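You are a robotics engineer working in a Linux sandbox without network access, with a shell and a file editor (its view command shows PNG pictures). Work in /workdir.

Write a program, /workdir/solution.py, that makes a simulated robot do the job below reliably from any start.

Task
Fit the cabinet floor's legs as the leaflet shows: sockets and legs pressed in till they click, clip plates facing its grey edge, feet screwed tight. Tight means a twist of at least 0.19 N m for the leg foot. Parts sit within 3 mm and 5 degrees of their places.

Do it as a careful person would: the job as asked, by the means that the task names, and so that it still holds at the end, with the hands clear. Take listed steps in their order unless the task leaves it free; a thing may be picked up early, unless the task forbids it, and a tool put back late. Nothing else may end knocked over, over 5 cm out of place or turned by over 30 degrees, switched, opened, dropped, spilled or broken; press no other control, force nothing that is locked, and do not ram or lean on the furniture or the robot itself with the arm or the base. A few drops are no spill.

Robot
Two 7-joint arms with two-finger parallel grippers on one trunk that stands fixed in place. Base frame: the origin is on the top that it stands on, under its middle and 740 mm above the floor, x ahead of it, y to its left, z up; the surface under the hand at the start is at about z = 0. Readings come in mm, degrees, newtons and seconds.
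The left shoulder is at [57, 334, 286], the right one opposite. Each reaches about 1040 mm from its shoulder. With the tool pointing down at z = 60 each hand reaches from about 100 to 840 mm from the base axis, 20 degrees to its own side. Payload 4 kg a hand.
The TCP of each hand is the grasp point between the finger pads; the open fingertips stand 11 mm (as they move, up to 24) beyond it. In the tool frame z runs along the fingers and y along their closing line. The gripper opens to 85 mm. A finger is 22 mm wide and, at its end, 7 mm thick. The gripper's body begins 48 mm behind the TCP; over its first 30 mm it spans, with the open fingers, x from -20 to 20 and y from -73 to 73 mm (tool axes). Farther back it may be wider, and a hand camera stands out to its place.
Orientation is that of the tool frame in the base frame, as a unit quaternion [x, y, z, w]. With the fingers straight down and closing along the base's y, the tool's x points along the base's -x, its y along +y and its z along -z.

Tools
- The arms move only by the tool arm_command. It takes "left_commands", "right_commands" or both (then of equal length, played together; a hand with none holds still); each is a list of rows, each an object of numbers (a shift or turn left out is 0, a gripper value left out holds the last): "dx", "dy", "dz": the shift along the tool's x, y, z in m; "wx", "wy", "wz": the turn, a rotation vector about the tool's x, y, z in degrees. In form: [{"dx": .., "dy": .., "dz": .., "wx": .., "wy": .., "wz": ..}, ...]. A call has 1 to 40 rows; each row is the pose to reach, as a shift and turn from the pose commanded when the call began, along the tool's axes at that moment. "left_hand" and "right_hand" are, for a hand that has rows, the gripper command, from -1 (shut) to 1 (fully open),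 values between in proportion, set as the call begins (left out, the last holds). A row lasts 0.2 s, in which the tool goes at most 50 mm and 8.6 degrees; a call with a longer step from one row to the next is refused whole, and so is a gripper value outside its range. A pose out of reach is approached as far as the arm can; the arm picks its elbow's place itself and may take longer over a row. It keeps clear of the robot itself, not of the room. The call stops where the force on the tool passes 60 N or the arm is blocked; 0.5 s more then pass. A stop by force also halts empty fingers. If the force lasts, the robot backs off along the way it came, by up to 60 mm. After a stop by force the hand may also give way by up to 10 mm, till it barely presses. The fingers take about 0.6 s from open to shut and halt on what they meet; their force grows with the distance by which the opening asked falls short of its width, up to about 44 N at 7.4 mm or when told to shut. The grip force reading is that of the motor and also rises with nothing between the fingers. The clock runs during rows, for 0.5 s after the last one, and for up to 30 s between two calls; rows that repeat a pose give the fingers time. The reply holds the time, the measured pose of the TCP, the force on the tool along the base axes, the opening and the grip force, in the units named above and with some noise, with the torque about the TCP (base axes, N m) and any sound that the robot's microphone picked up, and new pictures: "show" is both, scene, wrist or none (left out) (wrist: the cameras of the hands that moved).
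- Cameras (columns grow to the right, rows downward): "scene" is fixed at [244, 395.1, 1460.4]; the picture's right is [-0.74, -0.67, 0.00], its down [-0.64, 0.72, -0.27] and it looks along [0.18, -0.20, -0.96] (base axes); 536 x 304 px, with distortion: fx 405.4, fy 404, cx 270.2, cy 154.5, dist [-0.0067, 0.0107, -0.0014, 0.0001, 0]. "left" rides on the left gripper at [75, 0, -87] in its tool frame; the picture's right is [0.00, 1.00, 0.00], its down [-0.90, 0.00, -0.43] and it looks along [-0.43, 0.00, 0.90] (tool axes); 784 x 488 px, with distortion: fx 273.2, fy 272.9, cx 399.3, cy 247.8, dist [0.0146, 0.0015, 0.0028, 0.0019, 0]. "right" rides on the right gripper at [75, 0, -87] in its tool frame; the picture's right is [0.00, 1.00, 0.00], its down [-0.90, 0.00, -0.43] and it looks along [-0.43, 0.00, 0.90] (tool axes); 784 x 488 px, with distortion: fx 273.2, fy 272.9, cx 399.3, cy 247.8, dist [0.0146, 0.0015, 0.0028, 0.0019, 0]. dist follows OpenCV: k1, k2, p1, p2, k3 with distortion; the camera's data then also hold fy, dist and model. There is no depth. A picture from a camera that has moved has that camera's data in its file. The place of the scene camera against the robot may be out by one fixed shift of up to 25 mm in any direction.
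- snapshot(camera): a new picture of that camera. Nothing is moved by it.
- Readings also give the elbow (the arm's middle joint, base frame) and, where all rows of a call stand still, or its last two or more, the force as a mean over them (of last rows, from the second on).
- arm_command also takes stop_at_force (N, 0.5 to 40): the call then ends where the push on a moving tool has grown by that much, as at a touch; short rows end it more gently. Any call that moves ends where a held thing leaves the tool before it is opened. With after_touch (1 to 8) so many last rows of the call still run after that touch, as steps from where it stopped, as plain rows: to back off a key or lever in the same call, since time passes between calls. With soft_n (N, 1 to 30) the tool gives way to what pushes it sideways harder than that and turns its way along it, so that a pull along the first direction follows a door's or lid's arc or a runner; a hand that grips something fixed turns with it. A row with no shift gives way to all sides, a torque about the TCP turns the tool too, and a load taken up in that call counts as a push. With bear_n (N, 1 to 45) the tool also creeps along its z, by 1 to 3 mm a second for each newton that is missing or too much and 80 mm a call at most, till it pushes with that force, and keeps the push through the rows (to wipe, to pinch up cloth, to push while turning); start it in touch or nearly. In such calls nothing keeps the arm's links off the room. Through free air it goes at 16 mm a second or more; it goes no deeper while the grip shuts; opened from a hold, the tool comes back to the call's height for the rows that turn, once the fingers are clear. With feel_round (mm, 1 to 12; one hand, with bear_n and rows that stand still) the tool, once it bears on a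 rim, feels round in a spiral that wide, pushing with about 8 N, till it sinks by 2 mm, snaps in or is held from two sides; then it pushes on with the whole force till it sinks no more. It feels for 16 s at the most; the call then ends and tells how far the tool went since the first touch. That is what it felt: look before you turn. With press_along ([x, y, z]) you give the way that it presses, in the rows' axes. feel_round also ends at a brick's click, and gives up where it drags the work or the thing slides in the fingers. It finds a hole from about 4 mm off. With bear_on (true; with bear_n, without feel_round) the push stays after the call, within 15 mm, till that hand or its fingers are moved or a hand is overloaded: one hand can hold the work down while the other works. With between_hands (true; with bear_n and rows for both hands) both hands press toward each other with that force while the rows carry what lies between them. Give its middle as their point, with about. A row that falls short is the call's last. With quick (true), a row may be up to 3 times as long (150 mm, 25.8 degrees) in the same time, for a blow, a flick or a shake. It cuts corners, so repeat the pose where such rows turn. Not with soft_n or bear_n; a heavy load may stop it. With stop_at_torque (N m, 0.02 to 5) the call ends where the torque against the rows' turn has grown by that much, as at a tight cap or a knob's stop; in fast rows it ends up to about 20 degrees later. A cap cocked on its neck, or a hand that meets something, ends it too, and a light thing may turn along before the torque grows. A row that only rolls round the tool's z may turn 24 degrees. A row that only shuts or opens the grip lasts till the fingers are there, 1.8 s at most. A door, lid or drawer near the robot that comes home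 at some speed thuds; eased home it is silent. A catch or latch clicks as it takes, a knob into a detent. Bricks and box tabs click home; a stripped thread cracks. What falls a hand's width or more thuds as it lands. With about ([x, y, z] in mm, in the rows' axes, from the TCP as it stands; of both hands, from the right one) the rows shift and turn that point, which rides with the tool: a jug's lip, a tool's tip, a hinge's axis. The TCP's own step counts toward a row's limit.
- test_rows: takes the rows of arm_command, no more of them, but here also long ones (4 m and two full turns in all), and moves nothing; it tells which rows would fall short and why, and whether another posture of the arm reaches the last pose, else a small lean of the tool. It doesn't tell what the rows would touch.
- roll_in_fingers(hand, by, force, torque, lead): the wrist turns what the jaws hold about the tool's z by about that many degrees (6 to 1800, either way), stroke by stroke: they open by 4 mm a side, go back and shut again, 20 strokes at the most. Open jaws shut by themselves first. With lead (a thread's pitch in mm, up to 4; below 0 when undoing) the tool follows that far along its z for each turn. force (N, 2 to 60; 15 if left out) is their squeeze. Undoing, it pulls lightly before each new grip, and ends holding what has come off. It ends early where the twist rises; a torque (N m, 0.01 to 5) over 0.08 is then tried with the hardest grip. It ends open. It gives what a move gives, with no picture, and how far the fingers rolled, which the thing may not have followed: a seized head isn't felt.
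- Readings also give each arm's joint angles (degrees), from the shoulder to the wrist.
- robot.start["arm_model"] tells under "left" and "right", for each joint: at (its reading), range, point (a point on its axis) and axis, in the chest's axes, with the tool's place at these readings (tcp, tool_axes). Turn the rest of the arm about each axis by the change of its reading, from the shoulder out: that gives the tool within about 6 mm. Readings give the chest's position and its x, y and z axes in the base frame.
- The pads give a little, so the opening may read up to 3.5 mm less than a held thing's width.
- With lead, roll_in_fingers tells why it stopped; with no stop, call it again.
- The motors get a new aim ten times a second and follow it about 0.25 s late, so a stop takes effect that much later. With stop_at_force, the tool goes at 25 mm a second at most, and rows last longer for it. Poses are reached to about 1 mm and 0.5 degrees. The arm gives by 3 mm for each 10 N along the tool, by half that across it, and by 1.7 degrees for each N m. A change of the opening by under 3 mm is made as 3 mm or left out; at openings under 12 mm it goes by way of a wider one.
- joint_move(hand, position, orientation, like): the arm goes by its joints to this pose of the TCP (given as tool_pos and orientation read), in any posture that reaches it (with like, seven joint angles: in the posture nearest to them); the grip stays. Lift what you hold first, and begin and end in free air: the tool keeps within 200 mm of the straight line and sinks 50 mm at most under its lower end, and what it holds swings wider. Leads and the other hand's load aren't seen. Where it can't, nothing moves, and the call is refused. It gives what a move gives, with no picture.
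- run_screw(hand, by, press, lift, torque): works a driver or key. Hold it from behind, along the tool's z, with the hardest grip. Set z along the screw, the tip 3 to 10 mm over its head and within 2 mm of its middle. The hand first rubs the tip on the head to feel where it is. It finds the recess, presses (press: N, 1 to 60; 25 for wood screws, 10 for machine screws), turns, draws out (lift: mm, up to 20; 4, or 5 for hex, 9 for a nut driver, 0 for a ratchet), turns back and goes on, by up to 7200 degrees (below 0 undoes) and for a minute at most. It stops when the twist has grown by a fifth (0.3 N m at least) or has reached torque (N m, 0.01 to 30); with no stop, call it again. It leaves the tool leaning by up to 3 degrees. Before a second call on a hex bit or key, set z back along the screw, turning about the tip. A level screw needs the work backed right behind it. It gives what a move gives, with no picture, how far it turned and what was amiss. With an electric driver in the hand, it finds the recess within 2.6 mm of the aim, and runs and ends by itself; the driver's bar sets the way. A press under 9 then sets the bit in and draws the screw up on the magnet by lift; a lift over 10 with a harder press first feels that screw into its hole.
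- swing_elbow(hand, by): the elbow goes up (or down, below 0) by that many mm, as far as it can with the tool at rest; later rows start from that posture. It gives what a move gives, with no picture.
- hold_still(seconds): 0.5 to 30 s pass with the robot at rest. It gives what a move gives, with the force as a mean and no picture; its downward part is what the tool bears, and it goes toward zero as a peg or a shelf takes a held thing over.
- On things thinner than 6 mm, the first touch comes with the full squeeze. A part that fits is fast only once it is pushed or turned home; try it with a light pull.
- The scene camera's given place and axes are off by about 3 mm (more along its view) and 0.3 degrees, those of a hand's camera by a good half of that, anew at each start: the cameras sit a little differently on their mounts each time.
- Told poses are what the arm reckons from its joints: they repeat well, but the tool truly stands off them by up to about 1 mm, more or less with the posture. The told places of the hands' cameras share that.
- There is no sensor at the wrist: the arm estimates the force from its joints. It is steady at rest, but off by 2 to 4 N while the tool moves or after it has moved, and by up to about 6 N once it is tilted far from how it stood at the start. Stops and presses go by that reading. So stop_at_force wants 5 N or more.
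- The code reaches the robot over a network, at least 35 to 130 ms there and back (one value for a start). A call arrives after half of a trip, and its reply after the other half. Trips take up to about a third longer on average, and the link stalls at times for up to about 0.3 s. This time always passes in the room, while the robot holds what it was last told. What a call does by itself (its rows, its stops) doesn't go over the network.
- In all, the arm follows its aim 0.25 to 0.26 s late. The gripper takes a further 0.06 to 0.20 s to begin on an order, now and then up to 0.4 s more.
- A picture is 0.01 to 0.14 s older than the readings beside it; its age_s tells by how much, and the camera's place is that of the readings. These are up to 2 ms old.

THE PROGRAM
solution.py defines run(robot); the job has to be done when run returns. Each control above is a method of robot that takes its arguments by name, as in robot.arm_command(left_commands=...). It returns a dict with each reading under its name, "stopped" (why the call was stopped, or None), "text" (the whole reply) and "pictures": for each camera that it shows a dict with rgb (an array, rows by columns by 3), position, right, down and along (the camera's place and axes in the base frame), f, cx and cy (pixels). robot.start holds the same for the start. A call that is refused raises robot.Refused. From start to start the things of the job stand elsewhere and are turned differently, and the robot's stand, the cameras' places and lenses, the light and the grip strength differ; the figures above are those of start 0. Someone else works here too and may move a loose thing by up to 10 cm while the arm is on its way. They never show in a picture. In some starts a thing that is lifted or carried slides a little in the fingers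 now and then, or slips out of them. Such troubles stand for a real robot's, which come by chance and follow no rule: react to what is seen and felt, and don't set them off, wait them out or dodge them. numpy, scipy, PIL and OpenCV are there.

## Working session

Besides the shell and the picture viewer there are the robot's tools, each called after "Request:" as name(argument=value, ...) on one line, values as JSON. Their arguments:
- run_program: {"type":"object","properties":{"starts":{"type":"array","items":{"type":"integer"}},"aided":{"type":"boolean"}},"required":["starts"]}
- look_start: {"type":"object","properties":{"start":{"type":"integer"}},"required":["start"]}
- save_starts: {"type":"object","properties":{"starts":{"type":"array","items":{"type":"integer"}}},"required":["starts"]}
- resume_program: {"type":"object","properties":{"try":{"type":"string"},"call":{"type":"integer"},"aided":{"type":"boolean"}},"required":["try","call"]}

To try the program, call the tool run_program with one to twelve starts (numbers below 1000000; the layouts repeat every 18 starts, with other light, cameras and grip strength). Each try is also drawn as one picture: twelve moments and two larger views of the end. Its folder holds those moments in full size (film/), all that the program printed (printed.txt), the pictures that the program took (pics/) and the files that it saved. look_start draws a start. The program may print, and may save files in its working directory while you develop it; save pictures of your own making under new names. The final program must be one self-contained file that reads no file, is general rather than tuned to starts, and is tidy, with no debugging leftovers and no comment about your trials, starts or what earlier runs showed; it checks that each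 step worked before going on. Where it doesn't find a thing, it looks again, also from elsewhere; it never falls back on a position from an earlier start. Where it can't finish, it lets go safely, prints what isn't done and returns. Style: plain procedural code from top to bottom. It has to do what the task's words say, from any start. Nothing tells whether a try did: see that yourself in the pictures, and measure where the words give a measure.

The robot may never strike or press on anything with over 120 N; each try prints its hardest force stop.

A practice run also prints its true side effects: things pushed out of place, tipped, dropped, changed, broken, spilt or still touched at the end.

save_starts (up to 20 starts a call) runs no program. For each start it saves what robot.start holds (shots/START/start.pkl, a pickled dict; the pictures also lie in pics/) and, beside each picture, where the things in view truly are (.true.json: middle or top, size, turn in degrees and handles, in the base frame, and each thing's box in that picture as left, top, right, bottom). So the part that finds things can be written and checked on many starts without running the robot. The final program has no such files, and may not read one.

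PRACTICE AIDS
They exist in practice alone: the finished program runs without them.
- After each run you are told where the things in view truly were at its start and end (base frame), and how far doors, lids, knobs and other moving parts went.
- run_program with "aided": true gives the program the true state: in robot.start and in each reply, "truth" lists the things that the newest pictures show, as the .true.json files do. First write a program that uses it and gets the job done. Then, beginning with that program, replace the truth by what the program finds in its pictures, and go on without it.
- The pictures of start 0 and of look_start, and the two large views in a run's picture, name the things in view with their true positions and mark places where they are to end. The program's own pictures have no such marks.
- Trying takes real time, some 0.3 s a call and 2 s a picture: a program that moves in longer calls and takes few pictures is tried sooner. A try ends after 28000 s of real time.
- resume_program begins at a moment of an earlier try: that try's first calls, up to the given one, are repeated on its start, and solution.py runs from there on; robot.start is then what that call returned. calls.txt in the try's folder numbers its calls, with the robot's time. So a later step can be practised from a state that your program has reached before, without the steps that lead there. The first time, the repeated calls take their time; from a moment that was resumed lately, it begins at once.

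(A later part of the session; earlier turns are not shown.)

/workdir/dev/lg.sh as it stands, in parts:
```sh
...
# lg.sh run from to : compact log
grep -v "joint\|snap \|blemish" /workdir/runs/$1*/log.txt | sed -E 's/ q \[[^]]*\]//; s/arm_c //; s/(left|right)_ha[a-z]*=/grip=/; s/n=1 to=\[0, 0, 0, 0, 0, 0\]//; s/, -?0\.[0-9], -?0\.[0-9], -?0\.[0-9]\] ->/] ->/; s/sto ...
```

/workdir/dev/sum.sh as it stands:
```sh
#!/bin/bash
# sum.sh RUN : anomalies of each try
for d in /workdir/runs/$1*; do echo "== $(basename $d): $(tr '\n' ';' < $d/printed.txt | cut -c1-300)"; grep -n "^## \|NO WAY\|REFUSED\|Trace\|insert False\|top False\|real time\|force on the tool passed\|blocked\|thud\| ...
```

Request:
run_program(starts=[18,24,20,29,33,21,22,25])

```text
start 18: the program ran to its end; ended at 1257 s after 463 calls; force stops 0; side effects: none; picture: runs/024_start18/film.png
truly, at the start (base frame, mm): toe kick clip middle [456.0, -139.0, 9.0], turned 171.0 degrees; toe kick clip middle [810.0, -62.0, 9.0], turned 7.0 degrees; leg socket middle [990.0, 167.0, 18.0], turned 140.0 degrees; cabinet leg middle [70.0, 153.0, 16.0], turned 12.0 degrees; leg foot middle [264.0, 139.0, 21.0], turned 97.0 degrees; leg socket middle [672.0, 292.0, 18.0], turned -80.0 degrees; cabinet leg middle [259.0, 9.0, 16.0], turned 5.0 degrees; leg foot middle [273.0, 279.0, 21.0], turned 116.0 degrees; leg socket middle [830.0, 43.0, 18.0], turned 158.0 degrees; cabinet leg middle [175.0, 126.0, 16.0], turned 119.0 degrees; leg foot middle [136.0, -71.0, 21.0], turned -51.0 degrees; leg socket middle [967.0, 5.0, 18.0], turned -144.0 degrees; cabinet leg middle [114.0, 39.0, 16.0], turned 161.0 degrees; leg foot middle [370.0, -140.0, 21.0], turned 175.0 degrees; leaflet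 middle [529.0, -307.0, 133.0], turned -178.0 degrees; cabinet floor middle [550.0, 43.0, 10.0], turned 180.0 degrees
truly, at the end (base frame, mm): toe kick clip middle [678.0, 107.0, 56.0], turned 180.0 degrees; toe kick clip middle [407.0, 109.0, 56.0], turned 180.0 degrees; leg socket middle [407.0, -29.0, 29.0], turned -11.0 degrees; cabinet leg middle [407.0, -29.0, 67.0], turned 61.0 degrees; leg foot middle [407.0, -29.0, 104.0], turned 82.0 degrees; leg socket middle [677.0, 100.0, 29.0], turned -95.0 degrees; cabinet leg middle [407.0, 101.0, 67.0], turned -90.0 degrees; leg foot middle [407.0, 101.0, 104.0], turned 87.0 degrees; leg socket middle [677.0, -30.0, 29.0], turned 113.0 degrees; cabinet leg middle [677.0, -30.0, 67.0], turned 124.0 degrees; leg foot middle [677.0, 100.0, 104.0], turned 143.0 degrees; leg socket middle [407.0, 101.0, 29.0], turned 171.0 degrees; cabinet leg middle [677.0, 100.0, 67.0], turned 101.0 degrees; leg foot middle [677.0, -30.0, 104.0], turned -140.0 degrees; leaflet middle [529.0, -307.0, 133.0], turned -178.0 degrees
done: sockets, legs, clips and feet are fitted

start 24: the program ran to its end; ended at 1398 s after 498 calls; force stops 0; side effects: none; picture: runs/024_start24/film.png
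truly, at the start (base frame, mm): toe kick clip middle [425.0, 362.0, 9.0], turned 76.0 degrees; toe kick clip middle [263.0, 311.0, 9.0], turned 11.0 degrees; leg socket middle [76.0, 173.0, 18.0], turned 126.0 degrees; cabinet leg middle [85.0, -95.0, 16.0], turned -140.0 degrees; cabinet leg middle [168.0, -350.0, 16.0], turned -147.0 degrees; leg foot middle [503.0, -343.0, 21.0], turned -92.0 degrees; leg socket middle [472.0, -18.0, 18.0], turned 91.0 degrees; cabinet leg middle [450.0, -255.0, 16.0], turned 11.0 degrees; leg foot middle [193.0, -444.0, 21.0], turned 36.0 degrees; leg socket middle [277.0, 492.0, 18.0], turned 21.0 degrees; cabinet leg middle [371.0, -385.0, 16.0], turned 58.0 degrees; leg foot middle [348.0, -256.0, 21.0], turned 2.0 degrees; leaflet middle [631.0, -56.0, 133.0], turned -92.0 degrees; cabinet floor middle [307.0, 0.0, 10.0], turned -90.0 degrees
truly, at the end (base frame, mm): toe kick clip middle [237.0, -133.0, 56.0], turned -91.0 degrees; toe kick clip middle [243.0, 137.0, 56.0], turned -91.0 degrees; leg socket middle [250.0, 137.0, 29.0], turned 80.0 degrees; cabinet leg middle [375.0, -135.0, 67.0], turned -150.0 degrees; leg foot middle [245.0, -133.0, 104.0], turned -9.0 degrees; leg socket middle [375.0, -135.0, 29.0], turned 135.0 degrees; cabinet leg middle [250.0, 137.0, 67.0], turned 168.0 degrees; leg foot middle [380.0, 134.0, 104.0], turned -17.0 degrees; leg socket middle [380.0, 134.0, 29.0], turned 105.0 degrees; leg foot middle [250.0, 137.0, 104.0], turned 20.0 degrees; leg socket middle [245.0, -133.0, 29.0], turned -130.0 degrees; cabinet leg middle [380.0, 134.0, 67.0], turned -107.0 degrees; leg foot middle [375.0, -135.0, 104.0], turned -29.0 degrees
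done: sockets, legs, clips and feet are fitted

start 20: the program ran to its end; ended at 1209 s after 451 calls; force stops 0; side effects: none; picture: runs/024_start20/film.png
truly, at the start (base frame, mm): toe kick clip middle [491.0, -134.0, 9.0], turned -84.0 degrees; toe kick clip middle [706.0, 226.0, 9.0], turned -122.0 degrees; leg socket middle [991.0, 71.0, 18.0], turned 132.0 degrees; cabinet leg middle [272.0, -133.0, 16.0], turned -47.0 degrees; leg foot middle [295.0, -31.0, 21.0], turned -91.0 degrees; leg socket middle [853.0, -123.0, 18.0], turned -62.0 degrees; cabinet leg middle [188.0, 74.0, 16.0], turned -26.0 degrees; leg foot middle [155.0, 259.0, 21.0], turned 110.0 degrees; leg socket middle [826.0, -1.0, 18.0], turned 43.0 degrees; cabinet leg middle [362.0, -124.0, 16.0], turned 67.0 degrees; leg foot middle [303.0, 64.0, 21.0], turned 59.0 degrees; leg socket middle [853.0, 250.0, 18.0], turned 67.0 degrees; cabinet leg middle [175.0, -203.0, 16.0], turned -118.0 degrees; leg foot middle [366.0, 296.0, 21.0], turned -119.0 degrees; leaflet middle [572.0, -307.0, 133.0], turned -173.0 degrees; cabinet floor middle [550.0, 43.0, 10.0], turned 180.0 degrees
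truly, at the end (base frame, mm): toe kick clip middle [685.0, 107.0, 56.0], turned 179.0 degrees; toe kick clip middle [415.0, 112.0, 56.0], turned 179.0 degrees; leg socket middle [415.0, 105.0, 29.0], turned 26.0 degrees; cabinet leg middle [685.0, 100.0, 67.0], turned -152.0 degrees; leg foot middle [412.0, -25.0, 104.0], turned -61.0 degrees; leg socket middle [412.0, -25.0, 29.0], turned -168.0 degrees; cabinet leg middle [682.0, -30.0, 67.0], turned -60.0 degrees; leg foot middle [682.0, -30.0, 104.0], turned 20.0 degrees; leg socket middle [685.0, 100.0, 29.0], turned 27.0 degrees; cabinet leg middle [412.0, -25.0, 67.0], turned 61.0 degrees; leg foot middle [415.0, 105.0, 104.0], turned 73.0 degrees; leg socket middle [682.0, -30.0, 29.0], turned -40.0 degrees; cabinet leg middle [415.0, 105.0, 67.0], turned 34.0 degrees; leg foot middle [685.0, 100.0, 104.0], turned -105.0 degrees; leaflet middle [572.0, -307.0, 133.0], turned -173.0 degrees
done: sockets, legs, clips and feet are fitted

start 29: the program ran to its end; ended at 266 s after 128 calls; force stops 0; side effects: none; picture: runs/024_start29/film.png
truly, at the start (base frame, mm): toe kick clip middle [613.0, -133.0, 9.0], turned 84.0 degrees; toe kick clip middle [786.0, -56.0, 9.0], turned 151.0 degrees; leg socket middle [578.0, 243.0, 18.0], turned 109.0 degrees; cabinet leg middle [260.0, -195.0, 16.0], turned 136.0 degrees; leg foot middle [147.0, 239.0, 21.0], turned 168.0 degrees; leg socket middle [827.0, 77.0, 18.0], turned 155.0 degrees; cabinet leg middle [217.0, -21.0, 16.0], turned 114.0 degrees; leg foot middle [359.0, 233.0, 21.0], turned 7.0 degrees; leg socket middle [743.0, 208.0, 18.0], turned 13.0 degrees; cabinet leg middle [425.0, -120.0, 16.0], turned -143.0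 degrees; leg foot middle [458.0, 213.0, 21.0], turned -100.0 degrees; leg socket middle [983.0, -16.0, 18.0], turned -101.0 degrees; cabinet leg middle [121.0, -118.0, 16.0], turned 15.0 degrees; leg foot middle [235.0, 71.0, 21.0], turned -89.0 degrees; leaflet middle [563.0, -282.0, 133.0], turned -180.0 degrees; cabinet floor middle [550.0, 43.0, 10.0], turned 180.0 degrees
truly, at the end (base frame, mm): toe kick clip middle [613.0, -133.0, 9.0], turned 84.0 degrees; toe kick clip middle [786.0, -56.0, 9.0], turned 151.0 degrees; leg socket middle [415.0, 101.0, 29.0], turned 109.0 degrees; cabinet leg middle [260.0, -195.0, 16.0], turned 136.0 degrees; leg foot middle [147.0, 239.0, 21.0], turned 168.0 degrees; leg socket middle [827.0, 77.0, 18.0], turned 155.0 degrees; cabinet leg middle [217.0, -21.0, 16.0], turned 114.0 degrees; leg foot middle [359.0, 233.0, 21.0], turned 7.0 degrees; leg socket middle [685.0, 100.0, 29.0], turned -11.0 degrees; cabinet leg middle [425.0, -120.0, 16.0], turned -143.0 degrees; leg foot middle [458.0, 213.0, 21.0], turned -100.0 degrees; leg socket middle [415.0, -29.0, 29.0], turned 152.0 degrees; cabinet leg middle [121.0, -118.0, 16.0], turned 15.0 degrees; leg foot middle [235.0, 71.0, 21.0], turned -89.0 degrees; leaflet middle [563.0, -282.0, 133.0], turned -180.0 degrees
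a socket slipped out of the fingers
not done: the socket at 1 of the holes, and the leaflet's later steps

start 33: the program ran to its end; ended at 541 s after 255 calls; force stops 0; side effects: none; picture: runs/024_start33/film.png
truly, at the start (base frame, mm): toe kick clip middle [511.0, 352.0, 9.0], turned 54.0 degrees; toe kick clip middle [503.0, 474.0, 9.0], turned -21.0 degrees; leg socket middle [57.0, 163.0, 18.0], turned 122.0 degrees; cabinet leg middle [517.0, -245.0, 16.0], turned 156.0 degrees; leg foot middle [362.0, -158.0, 21.0], turned 164.0 degrees; cabinet leg middle [199.0, -255.0, 16.0], turned 145.0 degrees; leg foot middle [266.0, -158.0, 21.0], turned 61.0 degrees; leg socket middle [275.0, 555.0, 18.0], turned -54.0 degrees; cabinet leg middle [475.0, -374.0, 16.0], turned -91.0 degrees; leg foot middle [96.0, -233.0, 21.0], turned -43.0 degrees; leg socket middle [341.0, 415.0, 18.0], turned 117.0 degrees; cabinet leg middle [62.0, -112.0, 16.0], turned -47.0 degrees; leg foot middle [260.0, -348.0, 21.0], turned 90.0 degrees; leaflet middle [650.0, 86.0, 133.0], turned -93.0 degrees; cabinet floor middle [307.0, 100.0, 10.0], turned -90.0 degrees
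truly, at the end (base frame, mm): toe kick clip middle [511.0, 352.0, 9.0], turned 54.0 degrees; toe kick clip middle [503.0, 474.0, 9.0], turned -21.0 degrees; leg socket middle [249.0, 235.0, 29.0], turned 106.0 degrees; cabinet leg middle [520.0, -93.0, 16.0], turned 22.0 degrees; leg foot middle [362.0, -158.0, 21.0], turned 164.0 degrees; leg socket middle [249.0, -35.0, 29.0], turned -53.0 degrees; cabinet leg middle [249.0, 235.0, 67.0], turned -90.0 degrees; leg foot middle [266.0, -158.0, 21.0], turned 61.0 degrees; leg socket middle [379.0, 235.0, 29.0], turned -159.0 degrees; cabinet leg middle [379.0, -35.0, 67.0], turned -59.0 degrees; leg foot middle [96.0, -233.0, 21.0], turned -43.0 degrees; leg socket middle [379.0, -35.0, 29.0], turned -156.0 degrees; cabinet leg middle [249.0, -35.0, 67.0], turned -1.0 degrees; leg foot middle [260.0, -348.0, 21.0], turned 90.0 degrees
a leg slipped out of the fingers
not done: the leg at 1 of the holes, and the leaflet's later steps

start 21: the program ran to its end; ended at 1151 s after 445 calls; force stops 0; side effects: none; picture: runs/024_start21/film.png
truly, at the start (base frame, mm): toe kick clip middle [387.0, 388.0, 9.0], turned -17.0 degrees; toe kick clip middle [157.0, 412.0, 9.0], turned -71.0 degrees; leg socket middle [281.0, 407.0, 18.0], turned -25.0 degrees; cabinet leg middle [301.0, -300.0, 16.0], turned 146.0 degrees; leg foot middle [25.0, -100.0, 21.0], turned -155.0 degrees; leg socket middle [261.0, 592.0, 18.0], turned 34.0 degrees; cabinet leg middle [485.0, 58.0, 16.0], turned 112.0 degrees; leg foot middle [248.0, -117.0, 21.0], turned -161.0 degrees; leg socket middle [516.0, 544.0, 18.0], turned 15.0 degrees; cabinet leg middle [350.0, -102.0, 16.0], turned 4.0 degrees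; leg foot middle [127.0, -81.0, 21.0], turned 160.0 degrees; leg socket middle [469.0, 373.0, 18.0], turned -7.0 degrees; cabinet leg middle [415.0, -181.0, 16.0], turned 8.0 degrees; leg foot middle [301.0, -207.0, 21.0], turned 55.0 degrees; leaflet middle [652.0, 214.0, 133.0], turned -96.0 degrees; cabinet floor middle [307.0, 150.0, 10.0], turned -90.0 degrees
truly, at the end (base frame, mm): toe kick clip middle [235.0, 18.0, 56.0], turned -92.0 degrees; toe kick clip middle [243.0, 288.0, 56.0], turned -91.0 degrees; leg socket middle [251.0, 288.0, 29.0], turned -42.0 degrees; cabinet leg middle [242.0, 18.0, 67.0], turned 51.0 degrees; leg foot middle [381.0, 284.0, 104.0], turned -66.0 degrees; leg socket middle [381.0, 284.0, 29.0], turned 3.0 degrees; cabinet leg middle [251.0, 288.0, 67.0], turned -31.0 degrees; leg foot middle [242.0, 18.0, 104.0], turned -161.0 degrees; leg socket middle [372.0, 14.0, 29.0], turned -96.0 degrees; cabinet leg middle [372.0, 14.0, 67.0], turned -27.0 degrees; leg foot middle [372.0, 14.0, 104.0], turned -141.0 degrees; leg socket middle [242.0, 18.0, 29.0], turned -72.0 degrees; cabinet leg middle [381.0, 284.0, 67.0], turned -51.0 degrees; leg foot middle [251.0, 288.0, 104.0], turned -66.0 degrees
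done: sockets, legs, clips and feet are fitted

start 22: the program ran to its end; ended at 1431 s after 514 calls; force stops 0; side effects: none; picture: runs/024_start22/film.png
truly, at the start (base frame, mm): toe kick clip middle [399.0, 335.0, 9.0], turned -1.0 degrees; toe kick clip middle [430.0, 504.0, 9.0], turned 77.0 degrees; leg socket middle [156.0, 462.0, 18.0], turned -16.0 degrees; cabinet leg middle [41.0, -161.0, 16.0], turned -70.0 degrees; leg foot middle [202.0, -136.0, 21.0], turned -95.0 degrees; leg socket middle [94.0, 224.0, 18.0], turned -71.0 degrees; cabinet leg middle [391.0, -161.0, 16.0], turned -33.0 degrees; leg foot middle [357.0, -258.0, 21.0], turned -131.0 degrees; leg socket middle [317.0, 356.0, 18.0], turned 47.0 degrees; cabinet leg middle [247.0, -399.0, 16.0], turned 10.0 degrees; leg foot middle [223.0, -277.0, 21.0], turned 38.0 degrees; leg socket middle [338.0, 443.0, 18.0], turned 174.0 degrees; cabinet leg middle [565.0, -252.0, 16.0], turned -96.0 degrees; leg foot middle [444.0, -375.0, 21.0], turned 57.0 degrees; leaflet middle [594.0, 98.0, 133.0], turned -87.0 degrees; cabinet floor middle [307.0, 100.0, 10.0], turned -90.0 degrees
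truly, at the end (base frame, mm): toe kick clip middle [237.0, 235.0, 56.0], turned -90.0 degrees; toe kick clip middle [238.0, -36.0, 56.0], turned -90.0 degrees; leg socket middle [245.0, -35.0, 29.0], turned -22.0 degrees; cabinet leg middle [244.0, 235.0, 67.0], turned 112.0 degrees; leg foot middle [244.0, 235.0, 104.0], turned 161.0 degrees; leg socket middle [374.0, 235.0, 29.0], turned -131.0 degrees; cabinet leg middle [245.0, -35.0, 67.0], turned -29.0 degrees; leg foot middle [245.0, -35.0, 104.0], turned -116.0 degrees; leg socket middle [244.0, 235.0, 29.0], turned 138.0 degrees; cabinet leg middle [374.0, 235.0, 67.0], turned -75.0 degrees; leg foot middle [374.0, 235.0, 104.0], turned 70.0 degrees; leg socket middle [375.0, -35.0, 29.0], turned 149.0 degrees; cabinet leg middle [375.0, -35.0, 67.0], turned -59.0 degrees; leg foot middle [375.0, -35.0, 104.0], turned 101.0 degrees
a leg slipped out of the fingers
a clip slipped out of the fingers
done: sockets, legs, clips and feet are fitted

start 25: the program ran to its end; ended at 1172 s after 423 calls; force stops 0; side effects: none; picture: runs/024_start25/film.png
truly, at the start (base frame, mm): toe kick clip middle [434.0, 368.0, 9.0], turned -19.0 degrees; toe kick clip middle [355.0, 514.0, 9.0], turned -90.0 degrees; leg socket middle [264.0, 358.0, 18.0], turned -45.0 degrees; cabinet leg middle [467.0, 106.0, 16.0], turned -47.0 degrees; leg foot middle [443.0, -327.0, 21.0], turned 29.0 degrees; leg socket middle [141.0, 439.0, 18.0], turned -142.0 degrees; cabinet leg middle [300.0, -144.0, 16.0], turned 127.0 degrees; leg foot middle [288.0, -422.0, 21.0], turned -53.0 degrees; leg socket middle [108.0, 170.0, 18.0], turned 42.0 degrees; cabinet leg middle [321.0, -260.0,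 16.0], turned 66.0 degrees; leg foot middle [501.0, -110.0, 21.0], turned 10.0 degrees; leg socket middle [228.0, 473.0, 18.0], turned -88.0 degrees; cabinet leg middle [177.0, -279.0, 16.0], turned 8.0 degrees; leg foot middle [211.0, -179.0, 21.0], turned -10.0 degrees; leaflet middle [647.0, 173.0, 133.0], turned -98.0 degrees; cabinet floor middle [307.0, 100.0, 10.0], turned -90.0 degrees
truly, at the end (base frame, mm): toe kick clip middle [239.0, -36.0, 56.0], turned -92.0 degrees; toe kick clip middle [248.0, 234.0, 56.0], turned -92.0 degrees; leg socket middle [386.0, 229.0, 29.0], turned -29.0 degrees; cabinet leg middle [386.0, 229.0, 67.0], turned -62.0 degrees; leg foot middle [377.0, -41.0, 104.0], turned 27.0 degrees; leg socket middle [247.0, -36.0, 29.0], turned -59.0 degrees; cabinet leg middle [247.0, -36.0, 67.0], turned 132.0 degrees; leg foot middle [386.0, 229.0, 104.0], turned -112.0 degrees; leg socket middle [256.0, 233.0, 29.0], turned 25.0 degrees; cabinet leg middle [256.0, 233.0, 67.0], turned -36.0 degrees; leg foot middle [247.0, -36.0, 104.0], turned 50.0 degrees; leg socket middle [377.0, -41.0, 29.0], turned 44.0 degrees; cabinet leg middle [377.0, -41.0, 67.0], turned -47.0 degrees; leg foot middle [256.0, 233.0, 104.0], turned -130.0 degrees
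a socket slipped out of the fingers
a socket slipped out of the fingers
done: sockets, legs, clips and feet are fitted
```

```bash
cd /workdir; dev/sum.sh 024 150 | head -120
```

```text
== 024_start18: done: sockets, legs, clips and feet are fitted;
533:## pick_up left clip[810.3, -55.6, 9.0] yaw-82.9 m1.57 lean 30 width 42 => FAILED
775:real time 949
== 024_start20: done: sockets, legs, clips and feet are fitted;
279:## pick_up left leg[187.1, 75.4, 16.0] tilt90>-26 m1.21 lean 60 width 32 => FAILED
292:## pick_up left leg[188.2, 74.2, 16.0] tilt90>-26 m1.55 lean 60 width 32 => FAILED
735:real time 900
== 024_start21: done: sockets, legs, clips and feet are fitted;
463:## pick_up left clip[164.1, 413.5, 9.0] yaw-161.4 m1.48 lean 30 width 42 => FAILED
517:## face_front hole 0 => FAILED
726:real time 849
== 024_start22: a leg slipped out of the fingers;a clip slipped out of the fingers;done: sockets, legs, clips and feet are fitted;
391:## pick_up left leg[314.7, 54.8, 36.0] tilt90>-0 lean 60 width 32 => FAILED
443:   # insert False lower face 44.0
427:## put_down left leg [0] => FAILED
458:   # insert False lower face 44.6
446:## put_down left leg [0] => FAILED
473:   # insert False lower face 44.0
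461:## put_down left leg [0] => FAILED
535:## pick_up right clip[401.0, 343.6, 9.0] yaw-91.7 m1.49 lean 15 width 42 => FAILED
844:real time 1083
== 024_start24: done: sockets, legs, clips and feet are fitted;
376:   # insert False lower face 44.0
363:## put_down right leg [0, 1] => FAILED
390:   # insert False lower face 44.1
379:## put_down right leg [0, 1] => FAILED
405:   # insert False lower face 43.7
393:## put_down right leg [0, 1] => FAILED
811:real time 1059
== 024_start25: a socket slipped out of the fingers;a socket slipped out of the fingers;done: sockets, legs, clips and feet are fitted;
131:   # insert False lower face 30.6
135:## press_home socket hole 2 => FAILED
229:   # insert False lower face 37.5
245:## pick_up right leg[302.3, -149.4, 16.0] tilt90>-53 m1.54 lean 45 width 32 => FAILED
707:real time 876
== 024_start29: a socket slipped out of the fingers;not done: the socket at 1 of the holes, and the leaflet's later steps;
89:   # insert False lower face 30.1
106:## pick_up left socket[577.3, 242.8, 18.2] m1.72 lean 0 width 41 => FAILED
118:## pick_up left socket[577.7, 243.1, 18.2] m1.79 lean 0 width 41 => FAILED
189:## locate_board
189:## locate_board => FAILED
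224:## NO PLAN socket [2] ['socket[802.9, 85.8, 25.4] tilt106>40 m1.12']
225:## NO PLAN socket [2] ['socket[802.9, 85.8, 25.4] tilt106>40 m1.12']
226:## NO PLAN socket [2] ['socket[802.9, 85.8, 25.4] tilt106>40 m1.12']
227:## NO PLAN socket [2] ['socket[802.9, 85.8, 25.4] tilt106>40 m1.12']
228:## NO PLAN socket [2] ['socket[802.9, 85.8, 25.4] tilt106>40 m1.12']
229:## NO PLAN socket [2] ['socket[802.9, 85.8, 25.4] tilt106>40 m1.12']
230:## NO PLAN socket [2] ['socket[802.9, 85.8, 25.4] tilt106>40 m1.12']
231:## NO PLAN socket [2] ['socket[802.9, 85.8, 25.4] tilt106>40 m1.12']
232:## NO PLAN socket [2] ['socket[802.9, 85.8, 25.4] tilt106>40 m1.12']
233:## NO PLAN socket [2] ['socket[802.9, 85.8, 25.4] tilt106>40 m1.12']
234:## NO PLAN socket [2] ['socket[802.9, 85.8, 25.4] tilt106>40 m1.12']
235:## NO PLAN socket [2] ['socket[802.9, 85.8, 25.4] tilt106>40 m1.12']
236:## NO PLAN socket [2] ['socket[802.9, 85.8, 25.4] tilt106>40 m1.12']
239:real time 195
== 024_start33: a leg slipped out of the fingers;not done: the leg at 1 of the holes, and the leaflet's later steps;
131:## pick_up left socket[343.8, 412.7, 18.2] m1.18 lean 0 width 41 => FAILED
145:## pick_up left socket[342.5, 414.8, 18.2] m1.65 lean 0 width 41 => FAILED
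292:## put_down left leg [0, 1, 2, 3] => FAILED
436:## NO PLAN leg [2] ['leg[521.9, -92.0, 16.0] tilt90>112 m1.34']
437:## NO PLAN leg [2] ['leg[521.9, -92.0, 16.0] tilt90>112 m1.34']
438:## NO PLAN leg [2] ['leg[521.9, -92.0, 16.0] tilt90>112 m1.34']
439:## NO PLAN leg [2] ['leg[521.9, -92.0, 16.0] tilt90>112 m1.34']
440:## NO PLAN leg [2] ['leg[521.9, -92.0, 16.0] tilt90>112 m1.34']
441:## NO PLAN leg [2] ['leg[521.9, -92.0, 16.0] tilt90>112 m1.34']
442:## NO PLAN leg [2] ['leg[521.9, -92.0, 16.0] tilt90>112 m1.34']
443:## NO PLAN leg [2] ['leg[521.9, -92.0, 16.0] tilt90>112 m1.34']
444:## NO PLAN leg [2] ['leg[521.9, -92.0, 16.0] tilt90>112 m1.34']
445:## NO PLAN leg [2] ['leg[521.9, -92.0, 16.0] tilt90>112 m1.34']
446:## NO PLAN leg [2] ['leg[521.9, -92.0, 16.0] tilt90>112 m1.34']
447:## NO PLAN leg [2] ['leg[521.9, -92.0, 16.0] tilt90>112 m1.34']
448:## NO PLAN leg [2] ['leg[521.9, -92.0, 16.0] tilt90>112 m1.34']
451:real time 398
```

```bash
cd /workdir; tail -n 42 runs/024_start29/log.txt | cut -c1-210
```

```text
   # refit check_hold socket[416.4, -30.8, 88.4] m1.58 moved [0.4, -0.1, -0.4] turned [0.3, -0.3, -0.0] share 0.78
   # held now socket[416.4, -30.8, 88.6] m1.58
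   # board [550.8, 34.6] 89.97 share 0.00 False
110 t232 arm_c l stop_at_=10 n=9 to=[-37.2, 0.4, 21.7, 0.0, 0.3, -0.0] -> [422.5, -23.3, 66.2] F [-0.2, -1.3, 1.9] Tz 0.3 gap 40.6 q [14, 65, -4, 77, -48, 80, 145]  
111 t234 arm_c l stop_at_=8 n=13 to=[-22.5, -0.0, 12.8, 0.0, 0.0, -0.0] -> [422.0, -23.0, 56.1] F [0.7, -1.5, 3.5] Tz 0.07 gap 40.6 q [14, 66, -3, 76, -48, 81, 146]  ['stopped in row 9 (left hand): TOUCH']
112 t237 arm_c l bear_n=8 feel_rou=5 n=2 to=[0, 0, 0, 0, 0, 0] -> [421.8, -22.7, 50.1] F [-0.3, -0.2, 1.9] Tz 0.3 gap 40.6 q [14, 67, -4, 76, -48, 80, 146]  ['the left tool went since the first touch: [-0.3, 0.
113 t238 arm_c l stop_at_=8 n=5 to=[-8.6, 0.0, 4.8, 0.0, -0.0, -0.0] -> [421.8, -22.7, 50.1] F [-0.1, -0.2, 2.7] Tz 0.19 gap 40.6 q [14, 67, -4, 76, -48, 80, 146]  ['stopped in row 4 (left hand): TOUCH']
   # insert True lower face 10.9
114 t239 arm_c l left_han=0.34 n=1 to=[0, 0, 0, 0, 0, 0] -> [421.8, -22.7, 49.9] F [0.1, -0.5, 1.5] Tz 0.23 gap 57.0 q [14, 67, -4, 76, -48, 80, 146]  
115 t240 arm_c l n=3 to=[78.3, -0.2, -43.9, -0.0, 0.0, -0.0] -> [421.4, -21.8, 140.1] F [1.0, -2.0, -0.1] Tz 0.17 gap 57.0 q [14, 57, -4, 78, -47, 85, 140]  
## -> put_down OK
## press_home socket hole 3
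116 t244 joint l  -> [487.7, 135.2, 116.7] F [-1.3, -1.3, -0.1] Tz 0.06 gap 57.0 q [24, 36, 0, 93, -1, 55, 138]  
117 t246 joint l  -> [415.2, -30.8, 103.9] F [0.2, -0.8, 1.0] Tz 0.01 gap 57.0 q [46, 39, 0, 91, 0, 51, 135]  
118 snap left
   # board [549.8, 36.5] 90.30 share 0.82 True
119 t248 arm_c l left_han=-0.3 n=1 to=[0, 0, 0, 0, 0, 0] -> [415.3, -30.8, 102.8] F [-0.9, -1.1, 0.8] Tz -0.04 gap 29.4 q [46, 39, 0, 91, 0, 50, 135]  
120 t249 arm_c l n=1 to=[0.5, 1.2, 8.0, -0.0, 0.0, -0.3] -> [414.8, -29.0, 94.8] F [-0.6, -0.6, 1.6] Tz 0.22 gap 29.4 q [45, 40, 0, 91, 0, 49, 135]  
121 t252 arm_c l stop_at_=8 n=12 to=[0.0, 0.0, 33.6, 0.0, 0.0, 0.0] -> [415.4, -28.9, 71.5] F [-0.3, -0.6, 2.0] Tz 0.22 gap 29.4 q [45, 42, 0, 92, 0, 46, 134]  ['stopped in row 11 (left hand): TOUCH']
   # top True proud 0.3
122 t253 arm_c l n=3 to=[0.0, -0.0, 6.0, -0.0, -0.0, 0.0] -> [415.5, -29.3, 71.2] F [-2.6, 1.8, 12.0] Tz 0.22 gap 30.1 q [45, 42, 0, 92, 0, 46, 134]  
123 t254 arm_c l n=3 to=[0.0, -0.0, 6.0, -0.0, -0.0, 0.0] -> [415.5, -29.7, 70.8] F [-4.9, 4.4, 23.1] Tz 0.21 gap 30.7 q [45, 42, 0, 92, 0, 46, 134]  
124 t256 arm_c l n=3 to=[0.0, -0.0, 6.0, -0.0, -0.0, 0.0] -> [415.1, -29.5, 70.1] F [-6.6, 7.3, 32.1] Tz 0.12 gap 28.8 q [45, 42, 0, 92, 1, 46, 134]  ['heard: snap']
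125 t257 arm_c l n=3 to=[0.3, -0.3, -66.6, 0.0, -0.1, 0.2] -> [414.3, -28.7, 109.4] F [-0.3, -0.3, -0.6] Tz 0.01 gap 30.1 q [44, 38, -1, 91, 1, 51, 134]  ['stopped in row 3 (left hand): the held thing left the 
126 t258 arm_c l n=1 to=[-0.8, -0.8, -10.7, -0.2, -0.1, 0.0] -> [415.1, -29.6, 120.8] F [0.9, -0.9, -0.2] Tz 0.15 gap 30.1 q [44, 37, -2, 90, 1, 53, 134]  
## -> press_home OK
## NO PLAN socket [2] ['socket[802.9, 85.8, 25.4] tilt106>40 m1.12']
## NO PLAN socket [2] ['socket[802.9, 85.8, 25.4] tilt106>40 m1.12']
## NO PLAN socket [2] ['socket[802.9, 85.8, 25.4] tilt106>40 m1.12']
## NO PLAN socket [2] ['socket[802.9, 85.8, 25.4] tilt106>40 m1.12']
## NO PLAN socket [2] ['socket[802.9, 85.8, 25.4] tilt106>40 m1.12']
## NO PLAN socket [2] ['socket[802.9, 85.8, 25.4] tilt106>40 m1.12']
## NO PLAN socket [2] ['socket[802.9, 85.8, 25.4] tilt106>40 m1.12']
## NO PLAN socket [2] ['socket[802.9, 85.8, 25.4] tilt106>40 m1.12']
## NO PLAN socket [2] ['socket[802.9, 85.8, 25.4] tilt106>40 m1.12']
## NO PLAN socket [2] ['socket[802.9, 85.8, 25.4] tilt106>40 m1.12']
## NO PLAN socket [2] ['socket[802.9, 85.8, 25.4] tilt106>40 m1.12']
## NO PLAN socket [2] ['socket[802.9, 85.8, 25.4] tilt106>40 m1.12']
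## NO PLAN socket [2] ['socket[802.9, 85.8, 25.4] tilt106>40 m1.12']
127 t263 joint l  -> [474.6, 347.0, 280.0] F [-1.4, -0.8, 1.4] Tz 0.09 gap 30.1 q [-4, 16, -2, 93, 1, 71, 133]  
128 t266 joint l  -> [239.0, 542.0, 395.7] F [2.7, -0.7, 0.4] Tz -0.19 gap 30.1 q [-48, -5, 2, 95, 0, 90, 134]  
real time 195
```

```bash
cd /workdir; sed -n '66,132p' runs/024_start29/log.txt | grep -v "snap " | sed -E 's/ q \[[^]]*\]//; s/arm_c //; s/ Tz [-0-9.]+//' | cut -c1-190; echo; sed -n '180,194p' runs/024_start29/log.txt | cut -c1-170
```

```text
## pick_up left socket[743.4, 208.0, 18.2] m1.69 lean 0 width 41
39 t106 joint l  -> [743.6, 207.1, 124.7] F [0.2, 0.3, -0.2] gap 85.1  
40 t107 l left_han=0.34 n=1 to=[0, 0, 0, 0, 0, 0] -> [743.1, 208.3, 124.5] F [0.9, 0.1, 1.0] gap 57.3  
   #     blemish 0.80 foot[743.3, 198.3, 20.3] m0.73
   #   seen socket[827.9, 77.0, 18.2] m1.41
   #   seen socket[743.2, 207.8, 18.2] m1.80
   #   seen socket[577.3, 242.8, 18.2] m1.72
42 t110 l n=1 to=[0.2, 0.2, 15.0, -0.0, -0.0, -0.0] -> [743.0, 207.4, 109.3] F [-1.5, -0.4, 1.1] gap 57.3  
43 t113 l stop_at_=10 n=15 to=[0.0, 0.0, 70.0, 0.0, 0.0, -0.0] -> [743.0, 207.8, 39.2] F [2.0, -0.6, 1.0] gap 57.3  
   # refit pick_up socket[743.1, 208.0, 17.7] m1.80 moved [-0.1, 0.3, -0.5] turned [0.0, 0.0, 0.0] share 0.77
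45 t115 l left_han=-1.0 n=1 to=[0, 0, 0, 0, 0, 0] -> [743.1, 207.6, 40.0] F [0.8, -1.1, 1.7] gap 41.9  
46 t116 l n=3 to=[0.0, 0.0, -75.0, 0.0, 0.0, -0.0] -> [743.1, 207.9, 114.1] F [0.8, -0.5, -0.1] gap 41.9  
## -> pick_up OK
## put_down left socket [0, 1, 2, 3]
47 t118 joint l  -> [684.8, 99.2, 110.6] F [1.8, 0.6, 0.3] gap 41.9  
   # refit check_hold socket[685.0, 99.5, 88.6] m1.80 moved [-0.1, -0.1, 0.3] turned [-0.4, 0.2, -0.0] share 0.73
   # refit check_hold socket[685.0, 99.4, 88.7] m1.80 moved [-0.1, -0.2, 0.3] turned [-0.6, 0.3, -0.0] share 0.72
   # held now socket[685.0, 99.5, 88.6] m1.80
   # board [549.9, 35.5] 90.21 share 0.99 True
49 t121 l stop_at_=10 n=9 to=[-0.8, 0.9, 43.3, -0.0, -0.5, -0.1] -> [684.8, 100.2, 70.3] F [0.5, 0.1, 2.0] gap 0.0  ['stopped in row 9 (left hand): the held thing left the tool; the commande
   # insert False lower face 30.1
50 t122 l left_han=0.34 n=1 to=[0, 0, 0, 0, 0, 0] -> [684.5, 100.4, 71.2] F [0.6, -1.1, 0.2] gap 57.6  
51 t124 l n=4 to=[-0.1, 0.5, -90.9, 0.3, 0.0, -0.0] -> [683.7, 100.6, 162.1] F [-0.2, -0.3, -0.7] gap 57.6  
## -> put_down OK
## press_home socket hole 0
52 t125 joint l  -> [684.7, 100.5, 103.3] F [0.7, -0.5, 2.0] gap 57.6  
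   # board [549.7, 35.7] 90.00 share 0.88 True
54 t126 l left_han=-0.3 n=1 to=[0, 0, 0, 0, 0, 0] -> [684.7, 100.7, 103.5] F [0.8, -0.7, 1.7] gap 29.4  
55 t127 l n=1 to=[0.1, -0.1, 8.0, 0.0, -0.0, 0.2] -> [684.8, 100.5, 95.9] F [-0.3, -0.6, 0.8] gap 29.4  
56 t130 l stop_at_=8 n=12 to=[0.0, 0.0, 34.7, -0.0, 0.0, -0.0] -> [685.2, 100.2, 71.5] F [-0.9, 0.6, 2.2] gap 29.4  ['stopped in row 12 (left hand): TOUCH']
   # top True proud 0.3
57 t131 l n=3 to=[0.0, -0.0, 6.0, 0.0, -0.0, 0.0] -> [685.5, 100.2, 71.3] F [-2.7, 0.2, 8.4] gap 29.4  
58 t132 l n=3 to=[0.0, -0.0, 6.0, 0.0, -0.0, 0.0] -> [685.7, 100.0, 71.1] F [-4.3, 1.7, 16.2] gap 30.1  
59 t134 l n=3 to=[0.0, -0.0, 6.0, 0.0, -0.0, 0.0] -> [685.5, 100.0, 69.9] F [-8.9, 2.6, 23.3] gap 30.7  ['heard: snap']
60 t135 l n=3 to=[0.0, -0.1, -66.4, 0.2, -0.0, -0.0] -> [684.3, 101.0, 119.2] F [0.1, -0.5, -0.4] gap 29.4  
## -> press_home OK
## pick_up left socket[577.3, 242.8, 18.2] m1.72 lean 0 width 41
61 t138 joint l  -> [577.5, 243.0, 124.7] F [0.4, -1.0, 0.6] gap 29.4  
62 t139 l left_han=0.34 n=1 to=[0, 0, 0, 0, 0, 0] -> [577.6, 242.8, 124.4] F [0.3, -0.8, 0.4] gap 57.6  
   #     blemish 0.80 foot[575.7, 235.0, 20.3] m0.72
   #   seen socket[577.7, 243.1, 18.2] m1.79
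   #   seen foot[457.5, 212.2, 20.3] m1.55
   #   seen foot[358.2, 232.4, 20.3] m1.08
64 t145 l n=1 to=[-0.5, -0.1, 15.0, -0.0, 0.0, -0.0] -> [577.6, 243.6, 109.6] F [-0.3, -0.2, 0.3] gap 57.6  
65 t149 l stop_at_=10 n=15 to=[0.0, -0.0, 70.0, 0.0, 0.0, -0.0] -> [579.2, 242.3, 48.7] F [1.2, 0.0, -0.2] gap 57.6  ['stopped in row 15 (left hand): TOUCH']
66 t150 l n=3 to=[-0.1, 1.5, -75.9, -0.2, 0.1, 0.0] -> [575.9, 244.1, 125.3] F [-0.7, 0.4, -1.4] gap 57.6  
## -> pick_up FAILED
## pick_up left socket[577.7, 243.1, 18.2] m1.79 lean 0 width 41
67 t152 joint l  -> [577.7, 242.5, 124.7] F [-0.5, -0.6, 1.2] gap 57.6  
68 t152 l left_han=0.34 n=1 to=[0, 0, 0, 0, 0, 0] -> [577.7, 242.5, 124.6] F [-0.5, -0.8, 1.2] gap 57.6  
   #     blemish 0.80 foot[516.8, 251.6, 20.3] m0.72
   #     blemish 0.80 foot[791.1, 87.4, 20.3] m0.47
   #   seen foot[456.2, 213.0, 20.3] m1.40
   #   seen socket[519.3, 259.9, 18.2] m1.65
   #   seen socket[802.9, 85.8, 25.4] tilt106>40 m1.12
## -> pick_up FAILED
## pick_up left socket[519.3, 259.9, 18.2] m1.65 lean 0 width 41
70 t158 joint l  -> [519.2, 259.8, 124.7] F [0.4, 0.1, 1.4] gap 57.6  
71 t159 l left_han=0.34 n=1 to=[0, 0, 0, 0, 0, 0] -> [519.4, 259.7, 124.6] F [0.3, 0.2, 1.3] gap 57.6  
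   #   seen foot[457.4, 212.6, 20.3] m1.88

## -> pick_up OK
## put_down left socket [2, 3]
103 t214 joint l  -> [508.0, -27.1, 195.3] F [0.3, -0.8, 0.9] Tz 0.21 gap 40.6 q [12, 48, -4, 76, -47, 75, 131]  
104 t216 joint l  -> [421.5, -22.6, 108.4] F [1.6, -1.6, 2.5] Tz -0.09 gap 40.6 q [15, 60, -3, 78, -48, 83, 143] OFFPOSTURE[16.0, 60.0, 0.0, 78.0, -50.0, 84.0, 144.0] 
105 snap left
   # refit check_hold socket[414.8, -29.3, 87.5] m1.58 moved [0.2, 0.5, -0.4] turned [0.3, -0.3, 0.0] share 0.75
   # refit check_hold socket[414.7, -29.3, 87.4] m1.58 moved [0.2, 0.4, -0.6] turned [0.4, -0.4, 0.0] share 0.72
   # held now socket[414.8, -29.3, 87.5] m1.58
   # board [549.4, 35.5] 90.02 share 0.00 False
## locate_board
106 t222 joint l  -> [594.7, 102.4, 373.1] F [-0.4, -1.5, -1.2] Tz 0.03 gap 40.6 q [25, 25, 0, 64, 4, 74, 48]  
107 snap left
   # board [550.8, 34.6] 89.97 share 0.82 True
## -> put_down FAILED
## put_down left socket [2, 3]
```

```bash
cd /workdir; sed -n '348,425p' runs/024_start24/log.txt | grep -v "snap \|joint" | sed -E 's/arm_c //; s/ Tz [-0-9.]+//; s/stopped in row [0-9]+ \((left|right) hand\): //' | cut -c1-290
```

```text
214 t472 r right_ha=0.13 n=1 to=[0, 0, 0, 0, 0, 0] -> [455.1, -253.6, 112.7] F [-0.1, -2.9, -0.1] gap 48.4 q [-6, 52, -32, 80, 19, 86, 163]  
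   #   seen foot[347.0, -255.7, 20.3] m1.43
   #   seen leg[450.5, -254.6, 16.0] tilt90>11 m1.71
216 t474 r n=1 to=[-3.4, -0.2, 14.7, -0.2, -0.0, 0.4] -> [450.4, -254.8, 98.7] F [-2.2, -2.3, 0.2] gap 48.4 q [-6, 52, -32, 81, 20, 83, 162]  
217 t477 r stop_at_=10 n=14 to=[-18.1, 0.0, 67.6, 0.0, -0.0, 0.0] -> [433.2, -258.0, 30.7] F [-1.3, -1.8, 0.4] gap 48.4 q [-6, 57, -29, 87, 21, 73, 161]  
   # refit pick_up leg[450.9, -255.1, 16.2] tilt90>11 m1.71 moved [0.4, -0.5, 0.2] turned [-0.0, -0.0, 0.0] share 0.83
219 t479 r right_ha=-1.0 n=1 to=[0, 0, 0, 0, 0, 0] -> [433.3, -258.1, 31.0] F [-1.3, -1.7, 0.5] gap 31.9 q [-6, 57, -29, 87, 21, 73, 161]  
220 t480 r n=3 to=[37.5, 0.0, -65.0, 0.0, -0.0, 0.0] -> [433.3, -258.8, 106.2] F [-0.5, -0.7, -1.1] gap 31.9 q [-7, 50, -32, 85, 19, 82, 162]  
## -> pick_up OK
## put_down right leg [0, 1]
   # refit check_hold leg[249.9, 135.1, 138.8] m1.71 moved [0.2, -0.3, -0.2] turned [-0.0, 0.3, -0.0] share 0.64
   # refit check_hold leg[249.7, 135.1, 138.6] m1.71 moved [-0.0, -0.3, -0.4] turned [-0.0, 1.0, -0.0] share 0.64
   # held now leg[249.9, 135.1, 138.8] m1.71
   # board [313.2, -0.3] -179.84 share 0.73 True
225 t492 r stop_at_=10 n=9 to=[37.8, -0.3, 19.7, -0.5, -0.3, -0.3] -> [233.1, 134.6, 78.7] F [0.0, 0.7, 0.2] gap 31.9 q [84, 60, -27, 100, 80, 86, 20]  
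226 t495 r stop_at_=8 n=20 to=[33.8, -0.0, 19.4, -0.0, 0.0, -0.0] -> [233.5, 134.7, 68.5] F [-0.8, 0.0, 1.6] gap 31.9 q [85, 61, -26, 100, 81, 86, 18]  ['TOUCH']
227 t508 r bear_n=8 feel_rou=5 n=2 to=[0, 0, 0, 0, 0, 0] -> [235.8, 137.2, 68.5] F [-0.3, -0.7, 1.9] gap 31.9 q [86, 62, -25, 98, 80, 86, 19]  ['the right tool went since the first touch: [2.2, 2.3, -0.1]', 'it sank and bears again, or is held from two sides; the commanded pose is now the 
228 t509 r stop_at_=8 n=15 to=[25.6, 0.2, 14.1, 0.0, 0.0, 0.0] -> [235.6, 137.1, 68.2] F [0.1, -0.3, 1.8] gap 31.9 q [86, 62, -25, 98, 80, 87, 19]  ['TOUCH']
   # insert False lower face 44.0
229 t510 r n=2 to=[-44.0, -0.2, -23.8, -0.0, -0.0, -0.0] -> [235.9, 136.6, 117.5] F [-0.6, 1.3, -0.6] gap 31.9 q [84, 56, -26, 99, 78, 88, 24]  
## -> put_down FAILED
## put_down right leg [0, 1]
   # refit check_hold leg[248.1, 134.8, 139.5] m1.71 moved [0.0, 0.2, -0.0] turned [0.0, -0.1, 0.0] share 0.66
   # refit check_hold leg[248.2, 134.8, 139.5] m1.71 moved [0.1, 0.2, 0.0] turned [0.0, -0.2, 0.0] share 0.63
   # held now leg[248.1, 134.8, 139.5] m1.71
   # board [313.5, 0.8] 179.94 share 0.73 True
232 t514 r stop_at_=10 n=9 to=[36.8, 1.5, 21.7, 0.2, 0.1, 0.1] -> [233.3, 135.7, 78.5] F [-0.8, -0.2, -0.1] gap 31.9 q [84, 60, -27, 100, 81, 86, 20]  
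233 t516 r stop_at_=8 n=20 to=[33.7, -0.0, 19.4, -0.0, 0.0, -0.0] -> [234.2, 136.0, 68.5] F [-0.9, 0.5, 2.0] gap 31.9 q [85, 62, -26, 99, 81, 86, 18]  ['TOUCH']
234 t524 r bear_n=8 feel_rou=5 n=2 to=[0, 0, 0, 0, 0, 0] -> [234.3, 136.2, 68.8] F [-1.5, 0.3, 1.4] gap 31.9 q [85, 61, -26, 100, 82, 85, 19]  ['the right tool went since the first touch: [0.0, 0.2, 0.3]', 'it sank and bears again, or is held from two sides; the commanded pose is now the m
235 t525 r stop_at_=8 n=15 to=[25.4, 0.2, 14.5, 0.0, -0.0, -0.0] -> [234.2, 136.2, 68.7] F [-1.5, 1.0, 1.4] gap 31.9 q [85, 61, -26, 100, 82, 85, 19]  ['TOUCH']
   # insert False lower face 44.1
236 t526 r n=2 to=[-43.4, -0.3, -24.9, 0.0, -0.0, 0.0] -> [234.6, 135.6, 118.7] F [-1.7, 1.5, -0.6] gap 31.9 q [84, 55, -27, 101, 79, 86, 24]  
## -> put_down FAILED
## put_down right leg [0, 1]
   # refit check_hold leg[248.3, 135.8, 139.2] m1.71 moved [-0.4, 0.2, -0.1] turned [0.2, 0.8, -0.0] share 0.67
   # refit check_hold leg[247.6, 136.0, 139.0] m1.71 moved [-1.0, 0.4, -0.4] turned [0.6, 2.3, -0.0] share 0.76
   # held now leg[248.3, 135.8, 139.2] m1.71
   # board [314.5, 0.5] 179.86 share 0.73 True
239 t530 r stop_at_=10 n=9 to=[36.3, 0.2, 22.7, 0.1, -0.8, 0.0] -> [235.7, 139.7, 78.8] F [-1.1, 1.4, -1.9] gap 31.9 q [84, 65, -27, 84, 71, 94, 24]  
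240 t533 r stop_at_=8 n=20 to=[34.3, -0.0, 19.1, -0.0, 0.0, -0.0] -> [235.8, 139.6, 68.3] F [-1.0, 1.4, 0.2] gap 31.9 q [84, 66, -26, 83, 71, 94, 23]  ['TOUCH']
241 t550 r bear_n=8 feel_rou=5 n=2 to=[0, 0, 0, 0, 0, 0] -> [232.9, 138.3, 67.9] F [0.1, 1.5, 7.6] gap 31.9 q [85, 66, -25, 82, 70, 94, 23]  ['the right tool went since the first touch: [-2.7, -1.5, 0.0]']
242 t551 r n=1 to=[-3.3, 0.0, -1.9, -0.0, -0.0, -0.0] -> [233.0, 138.0, 68.2] F [0.9, 2.7, 1.0] gap 31.9 q [85, 66, -25, 82, 70, 94, 23]  
243 t552 r stop_at_=8 n=15 to=[25.0, -0.1, 14.0, -0.0, -0.0, -0.0] -> [233.0, 138.0, 68.1] F [0.1, 1.2, 1.0] gap 31.9 q [85, 66, -25, 82, 69, 94, 23]  ['TOUCH']
   # insert False lower face 43.7
244 t553 r n=2 to=[-43.8, 0.1, -24.2, -0.0, -0.0, -0.0] -> [233.7, 136.7, 118.3] F [-0.5, -0.5, -0.4] gap 31.9 q [85, 60, -26, 84, 68, 96, 26]  
## -> put_down FAILED
## put_down right leg [0, 1]
   # refit check_hold leg[314.7, 45.8, 116.2] tilt91>105 m1.71 moved [0.5, -0.0, 0.2] turned [-0.5, -0.1, 0.0] share 0.75
   # refit check_hold leg[314.8, 45.7, 116.4] tilt91>105 m1.71 moved [0.5, -0.1, 0.5] turned [-1.1, -0.3, 0.0] share 0.76
   # held now leg[314.7, 45.8, 116.2] tilt91>105 m1.71
250 t569 r stop_at_=10 n=14 to=[-33.4, 0.5, 59.6, -0.0, -0.5, 0.0] -> [318.6, 27.7, 61.7] F [-0.1, -0.8, 0.4] gap 31.9 q [67, 50, 2, 84, 18, 70, -150]  
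251 t572 r stop_at_=8 n=13 to=[-12.5, -0.0, 22.8, -0.0, 0.0, -0.0] -> [318.7, 28.4, 51.2] F [-0.2, -2.0, 0.6] gap 31.9 q [67, 52, 2, 84, 17, 69, -151]  ['TOUCH']
252 t573 r right_ha=0.13 n=1 to=[0, 0, 0, 0, 0, 0] -> [318.7, 28.3, 51.2] F [0.3, -2.0, 0.0] gap 48.4 q [67, 51, 2, 84, 17, 68, -151]  
253 t574 r n=4 to=[43.9, 0.4, -78.6, 0.4, -0.4, 0.0] -> [318.1, 27.1, 141.3] F [-1.4, -0.2, -0.3] gap 48.4 q [68, 43, 2, 82, 16, 78, -147]  
## -> put_down OK
## pick_up right leg[314.6, 45.5, 36.0] tilt90>105 lean 60 width 32
255 t576 r right_ha=0.13 n=1 to=[0, 0, 0, 0, 0, 0] -> [307.4, 73.4, 133.3] F [-0.1, -0.7, 0.1] gap 48.4 q [71, 49, 3, 71, 15, 85, -148]  
```

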